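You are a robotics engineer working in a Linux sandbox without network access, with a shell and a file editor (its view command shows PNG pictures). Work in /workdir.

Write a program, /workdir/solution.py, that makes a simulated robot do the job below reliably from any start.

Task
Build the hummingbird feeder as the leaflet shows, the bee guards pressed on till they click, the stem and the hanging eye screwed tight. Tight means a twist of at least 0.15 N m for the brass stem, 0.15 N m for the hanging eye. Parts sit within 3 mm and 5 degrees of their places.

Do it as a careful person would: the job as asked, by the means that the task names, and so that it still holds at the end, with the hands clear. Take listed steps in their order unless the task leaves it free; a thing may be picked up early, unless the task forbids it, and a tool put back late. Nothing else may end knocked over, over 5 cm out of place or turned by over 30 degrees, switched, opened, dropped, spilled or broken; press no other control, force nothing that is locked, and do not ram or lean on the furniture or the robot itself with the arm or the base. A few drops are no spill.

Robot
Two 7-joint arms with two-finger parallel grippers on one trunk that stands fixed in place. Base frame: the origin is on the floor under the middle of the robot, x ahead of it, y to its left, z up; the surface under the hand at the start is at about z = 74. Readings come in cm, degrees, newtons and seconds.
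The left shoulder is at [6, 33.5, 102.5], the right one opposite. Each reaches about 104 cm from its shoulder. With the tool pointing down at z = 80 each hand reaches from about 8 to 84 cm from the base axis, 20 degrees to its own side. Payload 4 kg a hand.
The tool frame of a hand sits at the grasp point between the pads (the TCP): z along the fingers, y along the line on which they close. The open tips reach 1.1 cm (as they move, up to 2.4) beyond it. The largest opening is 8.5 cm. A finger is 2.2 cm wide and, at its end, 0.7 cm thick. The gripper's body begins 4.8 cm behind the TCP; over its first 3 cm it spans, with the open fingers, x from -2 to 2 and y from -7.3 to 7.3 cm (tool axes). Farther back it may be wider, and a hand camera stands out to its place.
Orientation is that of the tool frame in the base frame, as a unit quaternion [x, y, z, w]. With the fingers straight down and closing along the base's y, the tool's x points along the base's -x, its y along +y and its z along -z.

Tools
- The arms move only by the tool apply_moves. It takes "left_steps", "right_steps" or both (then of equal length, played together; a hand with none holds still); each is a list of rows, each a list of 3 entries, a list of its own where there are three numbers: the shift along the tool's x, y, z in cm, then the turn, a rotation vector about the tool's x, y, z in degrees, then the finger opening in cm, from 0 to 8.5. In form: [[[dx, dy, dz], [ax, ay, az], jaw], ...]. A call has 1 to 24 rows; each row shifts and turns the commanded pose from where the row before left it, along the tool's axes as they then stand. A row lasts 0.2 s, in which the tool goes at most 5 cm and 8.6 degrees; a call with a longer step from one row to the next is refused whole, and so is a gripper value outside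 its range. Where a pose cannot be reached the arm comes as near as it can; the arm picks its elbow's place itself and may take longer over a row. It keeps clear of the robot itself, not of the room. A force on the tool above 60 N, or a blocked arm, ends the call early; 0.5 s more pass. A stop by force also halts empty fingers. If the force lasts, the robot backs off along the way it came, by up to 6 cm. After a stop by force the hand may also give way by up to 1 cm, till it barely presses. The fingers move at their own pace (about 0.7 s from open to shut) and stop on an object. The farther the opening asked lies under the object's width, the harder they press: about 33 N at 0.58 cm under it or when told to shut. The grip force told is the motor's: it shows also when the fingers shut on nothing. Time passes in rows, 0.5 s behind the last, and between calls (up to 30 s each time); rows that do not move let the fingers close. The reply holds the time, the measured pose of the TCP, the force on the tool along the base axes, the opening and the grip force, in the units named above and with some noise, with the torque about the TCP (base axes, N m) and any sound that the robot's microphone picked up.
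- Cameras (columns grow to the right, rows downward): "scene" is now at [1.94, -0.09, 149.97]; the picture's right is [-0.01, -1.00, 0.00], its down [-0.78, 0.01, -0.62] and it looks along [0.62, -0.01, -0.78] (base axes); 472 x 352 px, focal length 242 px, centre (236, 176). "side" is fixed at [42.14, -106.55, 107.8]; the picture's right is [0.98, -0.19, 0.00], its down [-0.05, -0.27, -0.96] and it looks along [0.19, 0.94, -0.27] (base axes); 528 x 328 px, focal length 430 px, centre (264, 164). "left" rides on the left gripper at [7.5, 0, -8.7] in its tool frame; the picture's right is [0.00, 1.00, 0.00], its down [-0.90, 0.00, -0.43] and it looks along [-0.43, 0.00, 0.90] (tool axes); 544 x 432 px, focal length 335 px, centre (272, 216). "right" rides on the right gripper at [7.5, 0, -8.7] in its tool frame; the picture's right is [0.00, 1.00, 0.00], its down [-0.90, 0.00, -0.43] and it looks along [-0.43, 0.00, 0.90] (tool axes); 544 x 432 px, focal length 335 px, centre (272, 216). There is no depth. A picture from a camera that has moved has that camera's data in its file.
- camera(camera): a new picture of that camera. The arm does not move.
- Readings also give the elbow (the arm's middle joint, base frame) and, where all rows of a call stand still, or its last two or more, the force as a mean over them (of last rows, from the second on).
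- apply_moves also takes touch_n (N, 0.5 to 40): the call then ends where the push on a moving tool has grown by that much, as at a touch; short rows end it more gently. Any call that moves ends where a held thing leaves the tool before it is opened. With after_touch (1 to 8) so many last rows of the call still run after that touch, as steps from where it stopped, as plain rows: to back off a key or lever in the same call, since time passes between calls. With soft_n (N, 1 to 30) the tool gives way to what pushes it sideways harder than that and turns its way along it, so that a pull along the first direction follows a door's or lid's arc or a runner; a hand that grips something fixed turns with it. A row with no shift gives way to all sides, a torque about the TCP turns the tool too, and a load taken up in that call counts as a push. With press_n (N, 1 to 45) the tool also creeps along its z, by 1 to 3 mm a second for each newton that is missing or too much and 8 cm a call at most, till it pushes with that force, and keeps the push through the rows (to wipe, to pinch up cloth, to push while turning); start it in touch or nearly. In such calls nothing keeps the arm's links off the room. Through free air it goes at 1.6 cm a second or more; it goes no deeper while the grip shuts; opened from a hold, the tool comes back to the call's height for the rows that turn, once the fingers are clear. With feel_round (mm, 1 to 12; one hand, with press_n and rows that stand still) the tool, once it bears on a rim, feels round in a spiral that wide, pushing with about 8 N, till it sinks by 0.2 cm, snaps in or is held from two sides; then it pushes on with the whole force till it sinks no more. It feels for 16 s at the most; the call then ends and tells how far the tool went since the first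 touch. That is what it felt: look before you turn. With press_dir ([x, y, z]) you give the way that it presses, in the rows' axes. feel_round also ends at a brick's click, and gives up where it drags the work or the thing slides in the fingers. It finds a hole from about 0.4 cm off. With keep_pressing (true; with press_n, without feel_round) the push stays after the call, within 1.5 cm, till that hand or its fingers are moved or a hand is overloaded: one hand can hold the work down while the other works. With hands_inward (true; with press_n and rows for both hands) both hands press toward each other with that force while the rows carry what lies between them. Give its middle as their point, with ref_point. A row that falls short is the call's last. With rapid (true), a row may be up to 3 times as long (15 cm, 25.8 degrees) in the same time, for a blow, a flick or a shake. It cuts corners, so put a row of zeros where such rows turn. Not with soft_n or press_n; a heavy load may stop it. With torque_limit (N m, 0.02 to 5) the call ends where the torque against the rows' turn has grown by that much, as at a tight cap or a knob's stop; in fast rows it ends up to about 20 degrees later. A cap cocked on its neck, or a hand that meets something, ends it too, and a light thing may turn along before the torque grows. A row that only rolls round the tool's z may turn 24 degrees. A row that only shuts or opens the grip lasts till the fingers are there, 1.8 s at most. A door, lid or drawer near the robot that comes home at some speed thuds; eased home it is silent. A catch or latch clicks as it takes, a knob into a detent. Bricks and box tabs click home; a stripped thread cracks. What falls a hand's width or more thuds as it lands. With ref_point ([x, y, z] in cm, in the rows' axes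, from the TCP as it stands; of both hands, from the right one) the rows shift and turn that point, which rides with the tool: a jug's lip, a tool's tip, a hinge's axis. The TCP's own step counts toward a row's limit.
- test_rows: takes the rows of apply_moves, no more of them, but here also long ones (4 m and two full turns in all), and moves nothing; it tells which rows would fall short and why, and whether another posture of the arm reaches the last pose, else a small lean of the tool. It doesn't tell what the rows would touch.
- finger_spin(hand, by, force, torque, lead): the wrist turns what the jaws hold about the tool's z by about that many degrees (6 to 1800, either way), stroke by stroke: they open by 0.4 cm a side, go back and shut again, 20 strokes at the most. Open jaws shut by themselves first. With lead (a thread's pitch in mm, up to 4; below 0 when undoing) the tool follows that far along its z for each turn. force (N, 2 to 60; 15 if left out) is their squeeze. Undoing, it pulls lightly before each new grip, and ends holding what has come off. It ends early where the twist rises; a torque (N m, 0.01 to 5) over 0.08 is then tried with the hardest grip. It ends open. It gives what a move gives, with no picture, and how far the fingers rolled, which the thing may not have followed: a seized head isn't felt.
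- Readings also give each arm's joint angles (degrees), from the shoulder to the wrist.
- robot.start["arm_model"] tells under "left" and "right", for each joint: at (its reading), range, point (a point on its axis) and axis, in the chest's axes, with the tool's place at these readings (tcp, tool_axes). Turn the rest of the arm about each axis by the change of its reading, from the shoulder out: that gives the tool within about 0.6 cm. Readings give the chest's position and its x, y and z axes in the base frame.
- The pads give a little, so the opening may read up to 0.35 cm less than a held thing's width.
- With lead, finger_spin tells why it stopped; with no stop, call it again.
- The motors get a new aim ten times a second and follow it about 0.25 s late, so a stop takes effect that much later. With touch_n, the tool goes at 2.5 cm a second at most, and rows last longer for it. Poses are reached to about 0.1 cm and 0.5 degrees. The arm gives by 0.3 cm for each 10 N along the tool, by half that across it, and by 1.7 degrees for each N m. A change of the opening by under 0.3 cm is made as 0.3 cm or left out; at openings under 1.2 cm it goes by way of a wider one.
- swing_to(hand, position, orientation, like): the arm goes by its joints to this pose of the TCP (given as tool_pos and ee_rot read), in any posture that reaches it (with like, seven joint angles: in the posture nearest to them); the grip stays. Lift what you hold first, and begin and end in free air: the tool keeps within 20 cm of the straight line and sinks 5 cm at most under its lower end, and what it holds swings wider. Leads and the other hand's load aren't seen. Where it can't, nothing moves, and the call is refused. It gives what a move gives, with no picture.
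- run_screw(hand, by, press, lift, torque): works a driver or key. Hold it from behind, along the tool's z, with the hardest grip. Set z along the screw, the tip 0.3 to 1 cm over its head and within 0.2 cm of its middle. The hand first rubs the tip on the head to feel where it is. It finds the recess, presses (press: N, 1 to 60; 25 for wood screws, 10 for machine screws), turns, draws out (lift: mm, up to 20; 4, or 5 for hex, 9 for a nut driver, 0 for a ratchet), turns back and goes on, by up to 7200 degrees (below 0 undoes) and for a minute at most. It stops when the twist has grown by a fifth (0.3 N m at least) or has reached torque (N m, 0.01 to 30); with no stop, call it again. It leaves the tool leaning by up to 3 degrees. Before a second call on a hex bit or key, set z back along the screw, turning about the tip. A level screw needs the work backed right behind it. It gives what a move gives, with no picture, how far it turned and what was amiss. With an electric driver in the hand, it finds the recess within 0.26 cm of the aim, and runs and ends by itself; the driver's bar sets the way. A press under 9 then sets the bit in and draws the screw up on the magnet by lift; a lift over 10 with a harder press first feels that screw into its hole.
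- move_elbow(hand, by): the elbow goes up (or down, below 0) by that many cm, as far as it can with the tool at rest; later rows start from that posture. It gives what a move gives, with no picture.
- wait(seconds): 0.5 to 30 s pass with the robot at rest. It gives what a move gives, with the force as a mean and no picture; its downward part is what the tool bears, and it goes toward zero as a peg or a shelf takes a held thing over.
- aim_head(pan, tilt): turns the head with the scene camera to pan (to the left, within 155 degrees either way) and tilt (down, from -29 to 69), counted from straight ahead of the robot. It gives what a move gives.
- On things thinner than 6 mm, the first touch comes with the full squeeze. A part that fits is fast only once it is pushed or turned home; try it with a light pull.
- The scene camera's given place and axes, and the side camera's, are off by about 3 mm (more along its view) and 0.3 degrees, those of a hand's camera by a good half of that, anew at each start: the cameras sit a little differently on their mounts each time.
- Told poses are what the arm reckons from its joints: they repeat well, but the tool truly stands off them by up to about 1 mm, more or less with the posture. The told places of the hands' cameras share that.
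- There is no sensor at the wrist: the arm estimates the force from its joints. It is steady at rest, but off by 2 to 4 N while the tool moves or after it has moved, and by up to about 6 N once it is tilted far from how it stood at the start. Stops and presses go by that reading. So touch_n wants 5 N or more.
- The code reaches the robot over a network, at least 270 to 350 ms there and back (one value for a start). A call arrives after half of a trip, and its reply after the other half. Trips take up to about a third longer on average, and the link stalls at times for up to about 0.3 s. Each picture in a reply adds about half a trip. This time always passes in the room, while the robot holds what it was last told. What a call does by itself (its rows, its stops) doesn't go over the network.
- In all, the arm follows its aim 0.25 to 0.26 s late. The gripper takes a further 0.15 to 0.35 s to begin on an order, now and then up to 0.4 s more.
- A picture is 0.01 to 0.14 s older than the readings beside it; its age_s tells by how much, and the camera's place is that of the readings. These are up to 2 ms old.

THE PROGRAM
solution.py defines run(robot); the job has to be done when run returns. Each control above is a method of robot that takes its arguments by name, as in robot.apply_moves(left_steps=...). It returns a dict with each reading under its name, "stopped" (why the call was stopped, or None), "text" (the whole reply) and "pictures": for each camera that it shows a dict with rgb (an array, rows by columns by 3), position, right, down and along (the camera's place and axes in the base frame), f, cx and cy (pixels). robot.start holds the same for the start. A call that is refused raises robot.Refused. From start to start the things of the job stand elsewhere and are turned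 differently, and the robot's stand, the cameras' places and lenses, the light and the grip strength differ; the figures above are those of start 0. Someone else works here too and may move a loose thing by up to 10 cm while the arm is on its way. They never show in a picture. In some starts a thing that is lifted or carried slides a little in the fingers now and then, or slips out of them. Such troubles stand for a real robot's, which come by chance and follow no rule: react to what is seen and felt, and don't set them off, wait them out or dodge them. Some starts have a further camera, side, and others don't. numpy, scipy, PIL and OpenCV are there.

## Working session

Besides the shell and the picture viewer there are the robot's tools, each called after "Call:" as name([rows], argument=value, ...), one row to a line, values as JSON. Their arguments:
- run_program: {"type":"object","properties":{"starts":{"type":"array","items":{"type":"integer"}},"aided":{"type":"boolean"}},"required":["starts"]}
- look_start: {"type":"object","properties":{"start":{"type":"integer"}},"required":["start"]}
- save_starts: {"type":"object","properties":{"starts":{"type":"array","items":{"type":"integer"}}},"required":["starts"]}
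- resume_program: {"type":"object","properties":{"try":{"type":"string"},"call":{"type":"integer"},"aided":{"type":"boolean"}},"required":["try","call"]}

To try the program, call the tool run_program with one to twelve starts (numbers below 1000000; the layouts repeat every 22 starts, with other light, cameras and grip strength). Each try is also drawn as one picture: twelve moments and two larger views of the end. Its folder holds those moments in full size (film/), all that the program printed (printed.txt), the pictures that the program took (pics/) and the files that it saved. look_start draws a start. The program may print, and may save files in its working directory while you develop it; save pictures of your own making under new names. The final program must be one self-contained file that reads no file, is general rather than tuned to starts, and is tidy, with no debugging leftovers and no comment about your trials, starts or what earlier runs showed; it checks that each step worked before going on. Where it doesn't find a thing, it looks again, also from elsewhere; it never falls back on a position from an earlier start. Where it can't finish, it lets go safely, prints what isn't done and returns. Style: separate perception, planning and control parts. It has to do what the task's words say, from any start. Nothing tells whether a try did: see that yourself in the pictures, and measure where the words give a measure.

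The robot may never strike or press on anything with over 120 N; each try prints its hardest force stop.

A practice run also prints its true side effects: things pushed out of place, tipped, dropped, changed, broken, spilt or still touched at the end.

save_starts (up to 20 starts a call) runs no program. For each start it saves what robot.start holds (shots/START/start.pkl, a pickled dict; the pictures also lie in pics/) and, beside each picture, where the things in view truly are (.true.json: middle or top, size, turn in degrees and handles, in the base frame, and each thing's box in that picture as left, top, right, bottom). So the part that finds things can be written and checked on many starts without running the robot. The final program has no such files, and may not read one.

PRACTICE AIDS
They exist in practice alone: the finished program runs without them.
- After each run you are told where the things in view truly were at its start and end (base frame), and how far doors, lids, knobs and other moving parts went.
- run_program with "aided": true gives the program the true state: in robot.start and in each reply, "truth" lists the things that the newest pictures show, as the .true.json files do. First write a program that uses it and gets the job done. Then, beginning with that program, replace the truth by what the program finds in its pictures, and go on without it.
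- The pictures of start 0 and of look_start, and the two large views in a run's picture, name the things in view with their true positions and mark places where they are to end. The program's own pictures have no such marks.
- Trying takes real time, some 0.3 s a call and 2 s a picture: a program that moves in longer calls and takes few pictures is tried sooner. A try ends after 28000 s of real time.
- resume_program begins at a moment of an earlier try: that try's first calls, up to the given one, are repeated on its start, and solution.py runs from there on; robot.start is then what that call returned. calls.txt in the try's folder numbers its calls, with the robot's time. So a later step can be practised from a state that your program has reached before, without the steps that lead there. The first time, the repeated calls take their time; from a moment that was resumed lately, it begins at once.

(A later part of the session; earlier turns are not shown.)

```bash
cd /workdir && wc -l src/*.py && cat src/a_base.py && cat src/b_perception.py
```

```text
  188 src/a_base.py
  631 src/b_perception.py
  446 src/c_planning.py
  619 src/d_control.py
   70 src/e_dev.py
 1954 total
"""Builds the hummingbird feeder of the leaflet with two arms and their hand cameras.

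The file has four parts: models of the parts and the gripper, perception, planning and
control.  Lengths are in cm, angles in degrees, and poses are 4 x 4 matrices in the base frame.
"""
import copy
import itertools
import re
from contextlib import suppress
from dataclasses import dataclass

import cv2
import numpy as np
from scipy import ndimage
from scipy.optimize import least_squares
from scipy.spatial import cKDTree
from scipy.spatial.transform import Rotation

# ======================================================================================
# Models
# ======================================================================================

TABLE = 74.0
X, Y, Z = np.eye(3)


def unit(v):
    return v / np.linalg.norm(v)


def wrap(angle, period=360):
    return (angle + period / 2) % period - period / 2


def heading(angle):
    return np.array([np.cos(np.radians(angle)), np.sin(np.radians(angle)), 0])


def azimuth(v):
    return np.degrees(np.arctan2(v[1], v[0]))


def gap(a, b):
    """Distance as seen from above."""
    return np.linalg.norm(np.asarray(a)[..., :2] - np.asarray(b)[..., :2], axis=-1)


def shift(v):
    pose = np.eye(4)
    pose[:3, 3] = v
    return pose


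def turn(axis, angle, pivot=(0, 0, 0)):
    pose = np.eye(4)
    pose[:3, :3] = cv2.Rodrigues(np.radians(angle) * np.asarray(axis, float))[0]
    pose[:3, 3] = pivot - pose[:3, :3] @ pivot
    return pose


def rotation_vector(pose):
    return Rotation.from_matrix(pose[:3, :3]).as_rotvec(degrees=True)


def inverse(pose):
    return np.linalg.inv(pose)


def carry(pose, points):
    return np.asarray(points) @ pose[:3, :3].T + pose[:3, 3]


def place_of(pose):
    return pose[:3, 3]


def tilt_of(pose):
    return np.degrees(np.arccos(np.clip(pose[2, 2], -1, 1)))


def upright(place, height, spin=0):
    return shift([place[0], place[1], height]) @ turn(Z, spin)


def at_height(pose, height):
    return shift(Z * (height - pose[2, 3])) @ pose


# A shape is a list of convex pieces, each given by its corner points.  A part's frame has its
# origin in the middle of its foot and z along its axis.

def circle(radius, z, centre=(0, 0, 0), count=None):
    angles = np.linspace(0, 2 * np.pi, count or int(12 + 7 * radius), endpoint=False)
    return np.c_[radius * np.cos(angles), radius * np.sin(angles), np.full(len(angles), z)] + centre


def lathe(*profile, centre=(0, 0, 0)):
    """A convex solid of revolution through these (radius, height) pairs."""
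    return np.vstack([circle(radius, z, centre) for radius, z in profile])


def drum(radius, bottom, top, centre=(0, 0, 0)):
    return lathe((radius, bottom), (radius, top), centre=centre)


def hoop(radius, section, count):
    """A ring about z with this cross-section, given as (outward, upward) pairs."""
    cuts = [np.array([(radius + out) * heading(angle) + up * Z for out, up in section])
            for angle in np.linspace(0, 360, count + 1)]
    return [np.vstack(pair) for pair in zip(cuts, cuts[1:])]


def round_section(radius, z):
    return circle(radius, 0, (0, z, 0), 12)[:, :2]


def box(x, y, z):
    return np.array(list(itertools.product(x, y, z)), float)


def cloud(shape, pitch=0.6):
    """Points spread through a shape, its corners first."""
    points = list(shape)
    for piece in shape:
        ends = piece[::max(1, len(piece) // 40)]
        for share in np.linspace(0, 0.5, int(np.ptp(piece, axis=0).max() / pitch / 2) + 2)[1:]:
            points.append((ends[:, None] * share + ends * (1 - share)).reshape(-1, 3))
    points = np.vstack(points)
    return points[np.unique(np.round(points / pitch), axis=0, return_index=True)[1]]


def fivefold(piece):
    return [carry(turn(Z, 72 * k), piece) for k in range(5)]


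BIG, ON_PORT = ("dish", "ring", "cover"), ("flower", "guard")
PORT_RADIUS, PORT_TOP, PLATE_TOP, BOSS_TOP = 5.1, 2.9, 0.85, 2.5
PERCH_RADIUS, PERCH_HEIGHT = 10.1, 1.28
DISH_BODY = [lathe((6.0, 0), (8.1, 1.3), (8.1, 1.5)), drum(7.38, 1.5, 3.27)]
ROD = [drum(0.25, 3.3, 6.4)]
PERCH = hoop(PERCH_RADIUS, round_section(0.31, PERCH_HEIGHT), 60)
THREAD = [drum(0.25, 5.8, 9.4)]
SHAPES = {
    "dish": DISH_BODY + ROD,
    "ring": PERCH + hoop(7.73, [(-0.2, 0), (0.2, 0), (0.2, 1.27), (-0.2, 1.27)], 48)
    + fivefold(np.vstack([box([7.9], [-0.2, 0.2], [0.9, 1.3]), box([10.0], [-0.2, 0.2], [1.1, 1.5])])),
    "cover": [lathe((7.85, 0), (7.93, 0.4), (7.93, PLATE_TOP)), drum(1.3, PLATE_TOP, BOSS_TOP)]
    + fivefold(drum(0.42, PLATE_TOP, PORT_TOP, (PORT_RADIUS, 0, 0))),
    "stem": [drum(1.3, 0, 1.4), drum(0.4, 1.4, 5.4), drum(0.9, 5.4, 5.8)] + THREAD,
    "flower": fivefold(lathe((0.72, 0), (0.86, 1.2), centre=(0.8, 0, 0))),
    "guard": [lathe((0.81, 0), (0.81, 1.23), (0.47, 1.57))],
    "moat": [lathe((2.28, 0), (2.44, 2.55)), drum(0.7, 2.5, 2.8)],
    "eye": [lathe((1.1, 0), (1.1, 1.3), (0.8, 1.7))]
    + [carry(shift(3.35 * Z) @ turn(Y, 90), piece) for piece in hoop(1.63, round_section(0.22, 0), 24)],
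}
HEIGHT = {kind: np.vstack(shape)[:, 2].max() for kind, shape in SHAPES.items()}
CLOUD = {kind: cloud(shape, 0.8 if kind in BIG else 0.35) for kind, shape in SHAPES.items()}
RADIUS = {kind: max(gap(points, Z).max(), HEIGHT[kind] / 2) for kind, points in CLOUD.items()}

# Heights of a part's foot above the table: where it meets what it goes on, and where it ends.
ENTRY = {"ring": 3.3, "cover": 6.4, "stem": 6.4, "flower": 5.8, "guard": 5.8, "moat": 14.75, "eye": 14.75}
SEAT = {"ring": 1.5, "cover": 2.9, "stem": 5.37, "flower": 3.77, "guard": 5.0, "moat": 11.05, "eye": 13.8}
THREAD_TRAVEL = {"stem": 0.5, "eye": 0.42}
SHORT_OF_SEAT = {"guard": 0.2, **THREAD_TRAVEL}


def finger_end(width):
    """How far the fingertips reach beyond the TCP at this opening."""
    return np.sqrt(5.75 ** 2 - (width / 2 - 0.55) ** 2) - 3.3


def finger_boxes(width):
    """Pads, their backs and the links of both fingers, as (x, y, z) ranges in the tool frame."""
    side, end = width / 2, finger_end(width)
    one = [((-1.1, 1.1), (side, side + 0.75), (end - 3.75, end)),
           ((-0.75, 0.75), (side + 0.75, side + 1.4), (end - 3.75, end - 0.65)),
           ((-2.0, 2.0), (side + 0.3, side + 2.0), (-5.5, end - 3.8)),
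           ((-1.4, 1.4), (side + 0.3, side + 3.9), (-6.0, end - 3.9)),
           ((-2.0, 2.0), (0, max(5.2, side + 3.1)), (-8.0, -4.8))]
    return [(x, sorted(sign * np.array(y)), z) for x, y, z in one for sign in (1, -1)]


def gripper_boxes(width):
    """The fingers, then the body, the block on its back, the camera and the camera's mount."""
    return finger_boxes(width) + [
        ((-3.0, 3.0), (-4.2, 4.2), (-10.0, -8.0)), ((-4.2, 4.2), (-4.2, 4.2), (-31.0, -10.0)),
        ((-5.4, -2.7), (-1.3, 1.3), (-12.0, -8.4)), ((6.7, 9.7), (-1.5, 1.5), (-11.5, -8.3)),
        ((2.0, 8.2), (-2.5, 2.5), (-17.5, -11.0))]


# ======================================================================================
# Perception
# ======================================================================================

COLOUR = {"dish": "pale", "ring": "red", "cover": "red", "moat": "red",
          "flower": "white", "guard": "gold", "stem": "gold", "eye": "gold"}
COUNT = {kind: 5 if kind in ("flower", "guard") else 1 for kind in COLOUR}
SPAN = {"dish": (11, 24), "ring": (13, 28), "cover": (11, 22), "moat": (4, 8),
        "flower": (2.2, 5), "guard": (1.1, 3.2), "stem": (2.4, 16), "eye": (2.4, 10)}
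HOLES = {"flower": (1.2, 0.45, 0.9), "cover": (BOSS_TOP, 0.35, 0.8), "moat": (2.8, 0.35, 0.65)}
PORT_DOT = (0.15, 0.33)
ROSETTE = 0.31
STEM_OVER_RED = [drum(1.3, 1.25, 1.4)] + SHAPES["stem"][1:]  # the nut's side mirrors the cover
SIDEWAYS_TILT = {"stem": 95.4, "eye": 103, "guard": 90, "moat": 90, "flower": 90}


def grow(mask, pixels):
    kernel = cv2.getStructuringElement(cv2.MORPH_ELLIPSE, (2 * pixels + 1,) * 2)
    return cv2.dilate(mask.astype(np.uint8), kernel) > 0


def sample(image, pixels, order=1):
    return ndimage.map_coordinates(image, [pixels[..., 1], pixels[..., 0]], order=order, mode="nearest")


def edge_distance(mask):
    """Pixels from the mask's edge, negative inside."""
    inside = mask.astype(np.uint8)
    return (cv2.distanceTransform(1 - inside, cv2.DIST_L2, 3).clip(0, 200)
            - cv2.distanceTransform(inside, cv2.DIST_L2, 3).clip(0, 200) + inside - 0.5)


def peak_of(grid, values, radius):
    """The middle of the highest peak of values on a grid, and its height."""
    peak, best = values.max(), grid[np.unravel_index(values.argmax(), values.shape)]
    weights = np.maximum(values - peak + 0.3 * abs(peak) + 1e-6, 0) * (gap(grid, best) < radius)
    return (grid * weights[..., None]).sum(axis=(0, 1)) / weights.sum(), peak


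def camera_pose(picture):
    pose = shift(picture["position"])
    pose[:3, :3] = np.transpose([picture["right"], picture["down"], picture["along"]])
    return pose


def chroma(rgb):
    """Logarithms of red and of blue over green."""
    log = np.log(rgb + 10)
    return log[..., 0] - log[..., 1], log[..., 2] - log[..., 1]


def table_colour(picture):
    rgb = picture["rgb"].astype(np.float32)
    red, blue = chroma(rgb)
    return np.median(rgb[(red + blue < -0.15) & (abs(red - blue) < 0.25) & (rgb[..., 1] > 50)], axis=0)


class View:
    """A picture from a hand's camera, sorted by colour, with the camera's corrected place."""

    def __init__(self, picture, tool, width, table, mount_error=(0, 0, 0)):
        self.tool = tool
        self.axes = np.array([picture["right"], picture["down"], picture["along"]], float)
        self.eye = np.array(picture["position"], float) + tool[:3, :3] @ mount_error
        self.focal = picture["f"]
        self.centre = np.array([picture["cx"], picture["cy"]]) - 0.5
        self.rgb = cv2.GaussianBlur(picture["rgb"].astype(np.float32), (0, 0), 0.6)
        self.size = self.rgb.shape[:2]
        red, blue = chroma(self.rgb)
        table_red, table_blue = chroma(table)
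        light = self.rgb.max(axis=2) / table.max()
        gold = (blue < table_blue - 0.18) & (red < -1.2 * blue)
        ruddy = (red > 0.3) & ~gold
        green = (red + blue < 0.55 * (table_red + table_blue)) & ~gold & (light > 0.2)
        white = ~(gold | ruddy | green) & (light > 0.3)
        self.masks = {"gold": gold, "red": ruddy, "white": white, "pale": white | gold,
                      "table": green, "dark": light < 0.55}
        self.hidden = grow(self.draw([box(*b) for b in finger_boxes(width)], tool), 2)

    def without(self, covered):
        """This view with further pixels counted as hidden."""
        view = copy.copy(self)
        view.hidden = self.hidden if covered is None else self.hidden | covered
        return view

    def behind(self, part):
        """This view with what a part covers counted as hidden."""
        return self.without(grow(self.draw(part.shape, part.pose), 4))

    def crop(self, low, high):
        """The part of this view between two corners, and its window in the whole."""
        low, high = np.maximum(low, 0).astype(int), np.maximum(high, 0).astype(int)
        window = np.s_[low[1]:high[1], low[0]:high[0]]
        view = copy.copy(self)
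        view.centre, view.rgb, view.hidden = self.centre - low, self.rgb[window], self.hidden[window]
        view.masks = {name: mask[window] for name, mask in self.masks.items()}
        view.size = view.hidden.shape
        return view, window

    def project(self, points):
        local = (np.asarray(points) - self.eye) @ self.axes.T
        return self.centre + self.focal * local[..., :2] / np.maximum(local[..., 2:], 0.5)

    def scale(self, point):
        """Pixels to the centimetre at a point."""
        return self.focal / np.linalg.norm(point - self.eye)

    def on_level(self, pixels, height):
        offsets = (np.asarray(pixels, float) - self.centre) / self.focal
        rays = offsets @ self.axes[:2] + self.axes[2]
        return self.eye + rays * (height - self.eye[2]) / np.minimum(rays[..., 2:], -0.02)

    def clear(self, pixels):
        """Which of these pixels lie in the picture and are not covered."""
        inside = ((pixels > 1) & (pixels < np.array(self.size[::-1]) - 2)).all(axis=-1)
        return inside & ~sample(self.hidden, pixels, 0)

    def hulls(self, shape, pose):
        """For each piece of a shape, the corners on its outline: in the part's frame and as pixels."""
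        points = np.vstack(shape)
        pixels = self.project(carry(pose, points)).astype(np.float32)
        ends = np.cumsum([0] + [len(piece) for piece in shape])
        for first, last in zip(ends, ends[1:]):
            order = first + cv2.convexHull(pixels[first:last], returnPoints=False)[:, 0]
            yield points[order], pixels[order]

    def draw(self, shape, pose):
        image = np.zeros(self.size, np.uint8)
        for _, pixels in self.hulls(shape, pose):
            cv2.fillConvexPoly(image, np.round(pixels * 16).astype(np.int32), 1, shift=4)
        return image > 0

    def outline(self, shape, pose):
        """Points of a shape, in its own frame, that make up its silhouette here."""
        starts, ends, lengths = [], [], []
        for corners, pixels in self.hulls(shape, pose):
            starts.append(corners)
            ends.append(np.roll(corners, -1, axis=0))
            lengths.append(np.linalg.norm(np.roll(pixels, -1, axis=0) - pixels, axis=1))
        starts, ends = np.vstack(starts), np.vstack(ends)
        walked = np.r_[0, np.cumsum(np.minimum(np.concatenate(lengths), 300))]
        edge, share = np.divmod(np.interp(np.arange(0.01, walked[-1], 1.5), walked, np.arange(len(walked))), 1)
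        edge = edge.astype(int)
        points = starts[edge] + share[:, None] * (ends[edge] - starts[edge])
        inner = ~grow(~self.draw(shape, pose), 1)
        return points[~sample(inner, self.project(carry(pose, points)), 0)]

    def share_seen(self, shape, pose):
        return self.clear(self.project(carry(pose, np.vstack(shape)))).mean()

    def overlap(self, shape, pose, mask):
        drawn = self.draw(shape, pose) & ~self.hidden
        return (drawn & mask).sum() / max(1, (drawn | mask & ~self.hidden).sum())

    def fit(self, shape, pose, mask, shifts=(X, Y), turns=(), reach=4.0, pivot=(0, 0, 0)):
        """Moves a shape along and about the given axes till its silhouette lies on the mask's edge.

        Returns the pose and how well the silhouette has found edges, from 0 to 1.
        """
        distance = edge_distance(mask)
        shifts = np.reshape(shifts, (-1, 3))

        def moved(amounts):
            result = pose
            for axis, amount in zip(turns, amounts[len(shifts):]):
                result = turn(axis, 15 * amount, carry(pose, pivot)) @ result
            return shift(amounts[:len(shifts)] @ shifts) @ result

        def misses(amounts):
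            return sample(distance, self.project(carry(moved(amounts), points))).astype(float)
< truncated lines 368-527 >
... place of a part by its clearest feature, and rates it lower where that is missing."""
    if part.kind in ON_PORT and part.standing and (pose := by_its_mark(view, part)) is not None:
        return Part(part.kind, pose, part.quality + 0.15)
    if part.kind == "dish" and view.share_seen(ROD, part.pose) == 1:
        pose, quality = view.fit(ROD, part.pose, view.masks["gold"])
        if quality > 0.55 and gap(place_of(pose), place_of(part.pose)) < 1.5:
            return Part(part.kind, pose, max(part.quality, 0.7))
    return Part(part.kind, part.pose, part.quality * (0.6 if part.kind == "dish" else 1))


def identify(view, blob, kinds):
    """The part, of one of these kinds, that best explains a blob."""
    pixels = np.argwhere(blob)[:, ::-1]
    spots = view.on_level(cv2.convexHull(pixels)[:, 0], TABLE + 1)
    span = 2 * cv2.minEnclosingCircle(spots[:, :2].astype(np.float32))[1]
    middle = (pixels.min(axis=0) + pixels.max(axis=0)) / 2
    guesses = []
    for kind in (kind for kind in kinds if SPAN[kind][0] < span < SPAN[kind][1]):
        poses = []
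        for tilt, direction in attitudes(kind):
            height = Part(kind, resting(kind, (0, 0), tilt, direction)).middle[2]
            place = view.on_level(middle, height) if span < 11 else (spots.min(axis=0) + spots.max(axis=0)) / 2
            poses.append(resting(kind, place, tilt, direction))
        poses.sort(key=lambda pose: -view.overlap(SHAPES[kind], pose, blob))
        tries = [pose for pose in poses if tilt_of(pose) < 25][:1] + [pose for pose in poses if tilt_of(pose) > 25][:2]
        guesses += [sharpen(view, settle(view, kind, pose, blob, max(4, np.ptp(pixels) / 20))) for pose in tries]
    lead = 0.04 if view.scale(spots[0]) > 13 else 0.2
    return max(guesses, key=lambda part: part.quality + lead * (part.standing != (part.kind in ("stem", "eye"))),
               default=None)


def find_parts(view, covered=None):
    """The loose parts that lie on the table in this view."""
    view = view.without(covered)
    found = []
    for colour in ("red", "pale", "white", "gold"):
        mask = (view.masks[colour] & ~view.hidden).astype(np.uint8)
        if colour in ("pale", "white"):
            mask = cv2.morphologyEx(mask, cv2.MORPH_OPEN, np.ones((3, 3), np.uint8))
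        count, labels, stats, middles = cv2.connectedComponentsWithStats(grow(mask, 1).astype(np.uint8))
        labels *= mask
        steep = gap(view.on_level(middles, TABLE), view.eye) < 1.7 * (view.eye[2] - TABLE)
        for label in (label for label in range(1, count) if stats[label, 4] > 70 and steep[label]):
            corner, extent = stats[label, :2], stats[label, 2:4]
            near, window = view.crop(corner - 12 - extent // 3, corner + extent + 12 + extent // 3)
            blob = labels[window] == label
            if colour in ("pale", "white"):
                blob = ndimage.binary_fill_holes(blob)
            rim = grow(blob, 4) & ~grow(blob, 2) & ~near.hidden
            if near.masks["table"][rim].sum() <= 0.6 * rim.sum():
                continue
            part = identify(near, blob, [kind for kind in COLOUR if COLOUR[kind] == colour])
            if part and part.quality > 0.5:
                seen = view.share_seen(part.shape, part.pose)
                if seen > (0.55 if part.kind in BIG else 0.9):
                    part.quality *= seen
                    found.append(part)
    return found


def measure_held(view, part):
    """The pose of a part between the fingers, free to have shifted on the level; None if it isn't made out."""
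    if part.kind in (*HOLES, "guard") and part.standing:
        return by_its_mark(view, part)
    shapes = {"dish": [ROD], "stem": [part.shape, STEM_OVER_RED]}.get(part.kind, [part.shape])
    mask = view.masks["gold" if part.kind == "dish" else COLOUR[part.kind]]
    guess = find_ring(view, part.pose, 2).pose if part.kind == "ring" else part.pose
    pose, quality = max((view.fit(shape, guess, mask, reach=6) for shape in shapes), key=lambda fit: fit[1])
    return pose if quality > 0.4 else None


def has_slid(view, part):
    """Whether a held part has moved in the fingers; one that sinks seems to come toward the camera."""
    pose = measure_held(view, part)
    if pose is None:
        return True
    moved = place_of(pose) - place_of(part.pose)
    return moved @ view.tool[:3, 0] > 0.22 or np.linalg.norm(moved) > 0.55


class Feeder:
    """What has been built so far: where it stands and how it is turned (port 0 lies on its x)."""

    def __init__(self, place):
        self.pose = upright(place, TABLE)
        self.fitted = {"dish": np.eye(4)}
        self.ports = [0] * 5

    @property
    def place(self):
        return place_of(self.pose)

    def seat(self, kind, port=None):
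        offset = 0 * X if port is None else PORT_RADIUS * heading(72 * port)
        return self.pose @ shift(offset + SEAT[kind] * Z)

    def part(self, kind):
        return Part(kind, self.pose @ self.fitted[kind])

    def add(self, kind, pose=None, port=None):
        """Enters a part on its seat, turned as in the given pose."""
        if port is None:
            spin = 0 if pose is None else azimuth(pose[:3, 0]) - azimuth(self.pose[:3, 0])
            self.fitted[kind] = shift(SEAT[kind] * Z) @ turn(Z, spin * (kind != "cover"))
        else:
            self.ports[port] += 1

    def drop(self, kind, port):
        if port is None:
            del self.fitted[kind]
        else:
            self.ports[port] -= 1

    def count(self, kind):
        return sum(part.kind == kind for part in self.parts())

    def free_ports(self, kind):
        if kind not in ON_PORT:
            return [None]
        return [port for port, count in enumerate(self.ports) if count == ON_PORT.index(kind)]

    def marks(self, port):
        """The points that have to be seen to find a port or the axis."""
        if port is None:
            return carry(self.pose, np.vstack(self.brass()))
        return carry(self.seat("cover", port), circle(0.6, PORT_TOP))

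    def parts(self):
        return [self.part(kind) for kind in self.fitted] + [
            Part(kind, self.seat(kind, port)) for port, count in enumerate(self.ports) for kind in ON_PORT[:count]]

    def silhouette(self, view):
        shapes = [carry(part.pose, piece) for part in self.parts() if part.kind != "ring" for piece in part.shape]
        if "ring" in self.fitted:
            shapes.append(carry(self.pose, drum(PERCH_RADIUS + 0.3, 2.5, 3.1)))
        return grow(view.draw(shapes, np.eye(4)), 4)

    def correct(self, pose):
        """Takes a better pose of the dish and the cover, with the ring left where it was seen."""
        if "ring" in self.fitted:
            self.fitted["ring"] = inverse(pose) @ self.part("ring").pose
        self.pose = pose

    def follow(self, view):
        """Finds the feeder again: by the perch ring once that is on, and then by the brass on its axis."""
        if "ring" in self.fitted:
            ring = find_ring(view, self.part("ring").pose)
            if ring.quality < 0.45:
                return self.centre_on_brass(view, 1.0)
            self.pose = ring.pose @ inverse(self.fitted["ring"])
            self.centre_on_brass(view, 0.35)
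            return True
        if self.centre_on_brass(view, 1.0):
            return True
        for dish in (part for part in find_parts(view) if part.kind == "dish"):
            self.pose = upright(place_of(dish.pose), TABLE)
            return self.centre_on_brass(view, 1.5)
        return False

    def brass(self):
        """The shape of the thread that stands out on top, in the feeder's frame."""
        top = max(self.fitted, key=lambda kind: self.fitted[kind][2, 3])
        if top == "stem":
            return [carry(self.fitted[top], piece) for piece in SHAPES[top][2:]]
        if top == "moat":
            return [drum(0.25, SEAT["eye"], ENTRY["eye"])]
        return [drum(0.25, SEAT["stem"], ENTRY["stem"])] if top == "cover" else ROD

    def centre_on_brass(self, view, limit):
        if "eye" in self.fitted or view.share_seen(self.brass(), self.pose) < 0.95:
            return False
        pose, quality = view.fit(self.brass(), self.pose, view.masks["gold"], reach=6)
        if quality < 0.55 or gap(place_of(pose), self.place) > limit:
            return False
        self.correct(pose)
        return True

    def find_ports(self, view):
        """Turns the feeder's frame to the ports, by their dots or their guards; tells whether they were seen."""
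        spins = azimuth(self.pose[:3, 0]) + np.arange(-36, 36, 0.5)
        spots = self.place + [[PORT_RADIUS * heading(spin + 72 * port) for port in range(5)] for spin in spins]
        grid, contrast = view.spot_contrast(self.place + (SEAT["cover"] + PORT_TOP) * Z, *PORT_DOT, PORT_RADIUS + 0.4)
        cells = (spots - grid[0, 0]) / (grid[1, 1] - grid[0, 0] + Z)
        dots = sample(ndimage.gaussian_filter(ndimage.maximum_filter(contrast.clip(0), 7), 2), cells[..., 1::-1])
        pixels = view.project(spots[:, :, None] + circle(0.7, SEAT["guard"] + 0.8))
        guards = (sample(view.masks["gold"], pixels, 0) & view.clear(pixels)).mean(axis=2) / 3
        score = np.sort(np.where(np.equal(self.ports, 2), guards, dots), axis=1)[:, 2:].mean(axis=1)
        score = ndimage.gaussian_filter1d(score, 3, mode="wrap")
        if score.max() > 0.1:
            self.correct(upright(self.place, TABLE, spins[score.argmax()]))
        return score.max() > 0.1

    def find_eye(self, view):
        """Sees which way the eye's ring faces."""
        guesses = [self.seat("eye") @ turn(Z, spin) for spin in range(0, 180, 30)]
        fits = [view.fit(SHAPES["eye"][1:], pose, view.masks["gold"], (Z,), (Z,)) for pose in guesses]
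        self.add("eye", max(fits, key=lambda fit: fit[1])[0])

    def port_place(self, view, port):
        """Where a port's dot is seen, or else where it should be."""
        top = self.seat("cover", port)[:3, 3] + PORT_TOP * Z
        dot, contrast = view.dark_spot(top, *PORT_DOT, 0.4)
        return dot if contrast > 0.12 else top

    def port_shows(self, view, port):
        """How many parts a port is seen to bear; None where it is hidden."""
        tall = [carry(part.pose, piece) for part in self.parts() if part.kind in ("stem", "moat", "eye")
                for piece in part.shape]
        view = view.without(grow(view.draw(tall, np.eye(4)), 2) if tall else None)
        gold = view.share("gold", carry(self.seat("guard", port), circle(0.6, 1.3)))
        white = view.share("white", carry(self.seat("flower", port), circle(1.2, 1.2)))
        if gold is None or white is None:
            return None
        return 2 if gold > 0.7 else int(white > 0.6)

    def shows(self, view, kind, port):
        """Whether a part is seen on its seat."""
        if kind == "ring":
            ring = find_ring(view, self.part("ring").pose, 3)
            if not self.centre_on_brass(view, 1.5) or ring.quality < 0.6 or gap(ring.middle, self.place) > 0.3:
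                return False
            self.fitted["ring"] = inverse(self.pose) @ ring.pose
            return True
        if not self.follow(view):
            return False
        if port is not None:
            return self.port_shows(view, port) == self.ports[port]
        if kind == "cover":
            return self.find_ports(view)
        return (view.share(COLOUR[kind], carry(self.part(kind).pose, circle(1.8, 2.5))) or 0) > 0.8


class Scene:
    """What is known of the table top: the loose parts, the feeder, and the other things on it."""

    CELLS = np.stack(np.meshgrid(np.arange(15.0, 116), np.arange(-85.0, 86), [TABLE], indexing="ij"), -1)[:, :, 0]

    def __init__(self):
        self.loose = []
        self.feeder = None
        self.viewed = np.zeros(self.CELLS.shape[:2], bool)
        self.bare = self.viewed.copy()
        self.room = np.zeros(self.CELLS.shape[:2])
        self.foreign = np.zeros((0, 3))

    def known(self, kind):
        return [part for part in self.loose if part.kind == kind]

    def needed(self, kind):
        return COUNT[kind] - (self.feeder.count(kind) if self.feeder else 0)

    def missing(self, kind):
        """Whether a part of this kind is neither fitted nor known to lie somewhere."""
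        return len(self.known(kind)) < self.needed(kind)

    def likeliest(self, kind):
        """The best seen parts of a kind, as many as are still needed."""
        return sorted(self.known(kind), key=lambda part: -part.quality)[:self.needed(kind)]

    def remove(self, part):
        self.loose = [old for old in self.loose if old.kind != part.kind or gap(old.middle, part.middle) > 1.5]

    def note(self, view):
        """Brings the loose parts up to date with a view, and gives those seen in it."""
        if self.feeder:
            view = view.without(self.feeder.silhouette(view))
        self.loose = [part for part in self.loose if (view.share("table", part.points) or 0) < 0.9]
        seen = find_parts(view)
        for part in seen:
            part.detail = part.quality * view.scale(part.middle)
            same = [old for old in self.loose if gap(old.middle, part.middle) < (6 if old.kind == part.kind in BIG else 1.5)]
            if not any(old.detail > part.detail and gap(old.middle, part.middle) < 1 for old in same):
                self.loose = [old for old in self.loose if old not in same] + [part]
        return seen

    def chart(self, view):
        pixels = view.project(self.CELLS)
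        clear = view.clear(pixels)
        self.viewed |= clear
        self.bare |= clear & sample(view.masks["table"], pixels, 0)

    def finish_chart(self):
        """Works out the free table top; what stands on it and is no part counts as tall."""
        top = self.bare.copy()
        for part in self.loose:
            top |= gap(self.CELLS, part.middle) < RADIUS[part.kind] + 2
        labels, _ = ndimage.label(ndimage.binary_opening(top))
        top = ndimage.binary_fill_holes(labels == np.bincount(labels[labels > 0]).argmax())
        hull = cv2.convexHull(cv2.findNonZero(top.astype(np.uint8)))
        within = cv2.fillConvexPoly(np.zeros(top.shape, np.uint8), hull, 1) > 0
        foreign = ndimage.binary_opening(within & self.viewed & ~top, np.ones((3, 3)))
        edge = self.CELLS[foreign & ~ndimage.binary_erosion(foreign)]
        self.foreign = (edge + np.arange(1, 34, 2)[:, None, None] * Z).reshape(-1, 3)
        self.room = ndimage.distance_transform_edt(np.pad(top, 1))[1:-1, 1:-1]

    def obstacles(self, but=()):
        """Points of everything on the table, but for the given loose parts and kinds of fitted parts."""
        parts = [part for part in self.loose if part not in but]
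        parts += [part for part in (self.feeder.parts() if self.feeder else []) if part.kind not in but]
        return np.vstack([self.foreign] + [part.points for part in parts])
```

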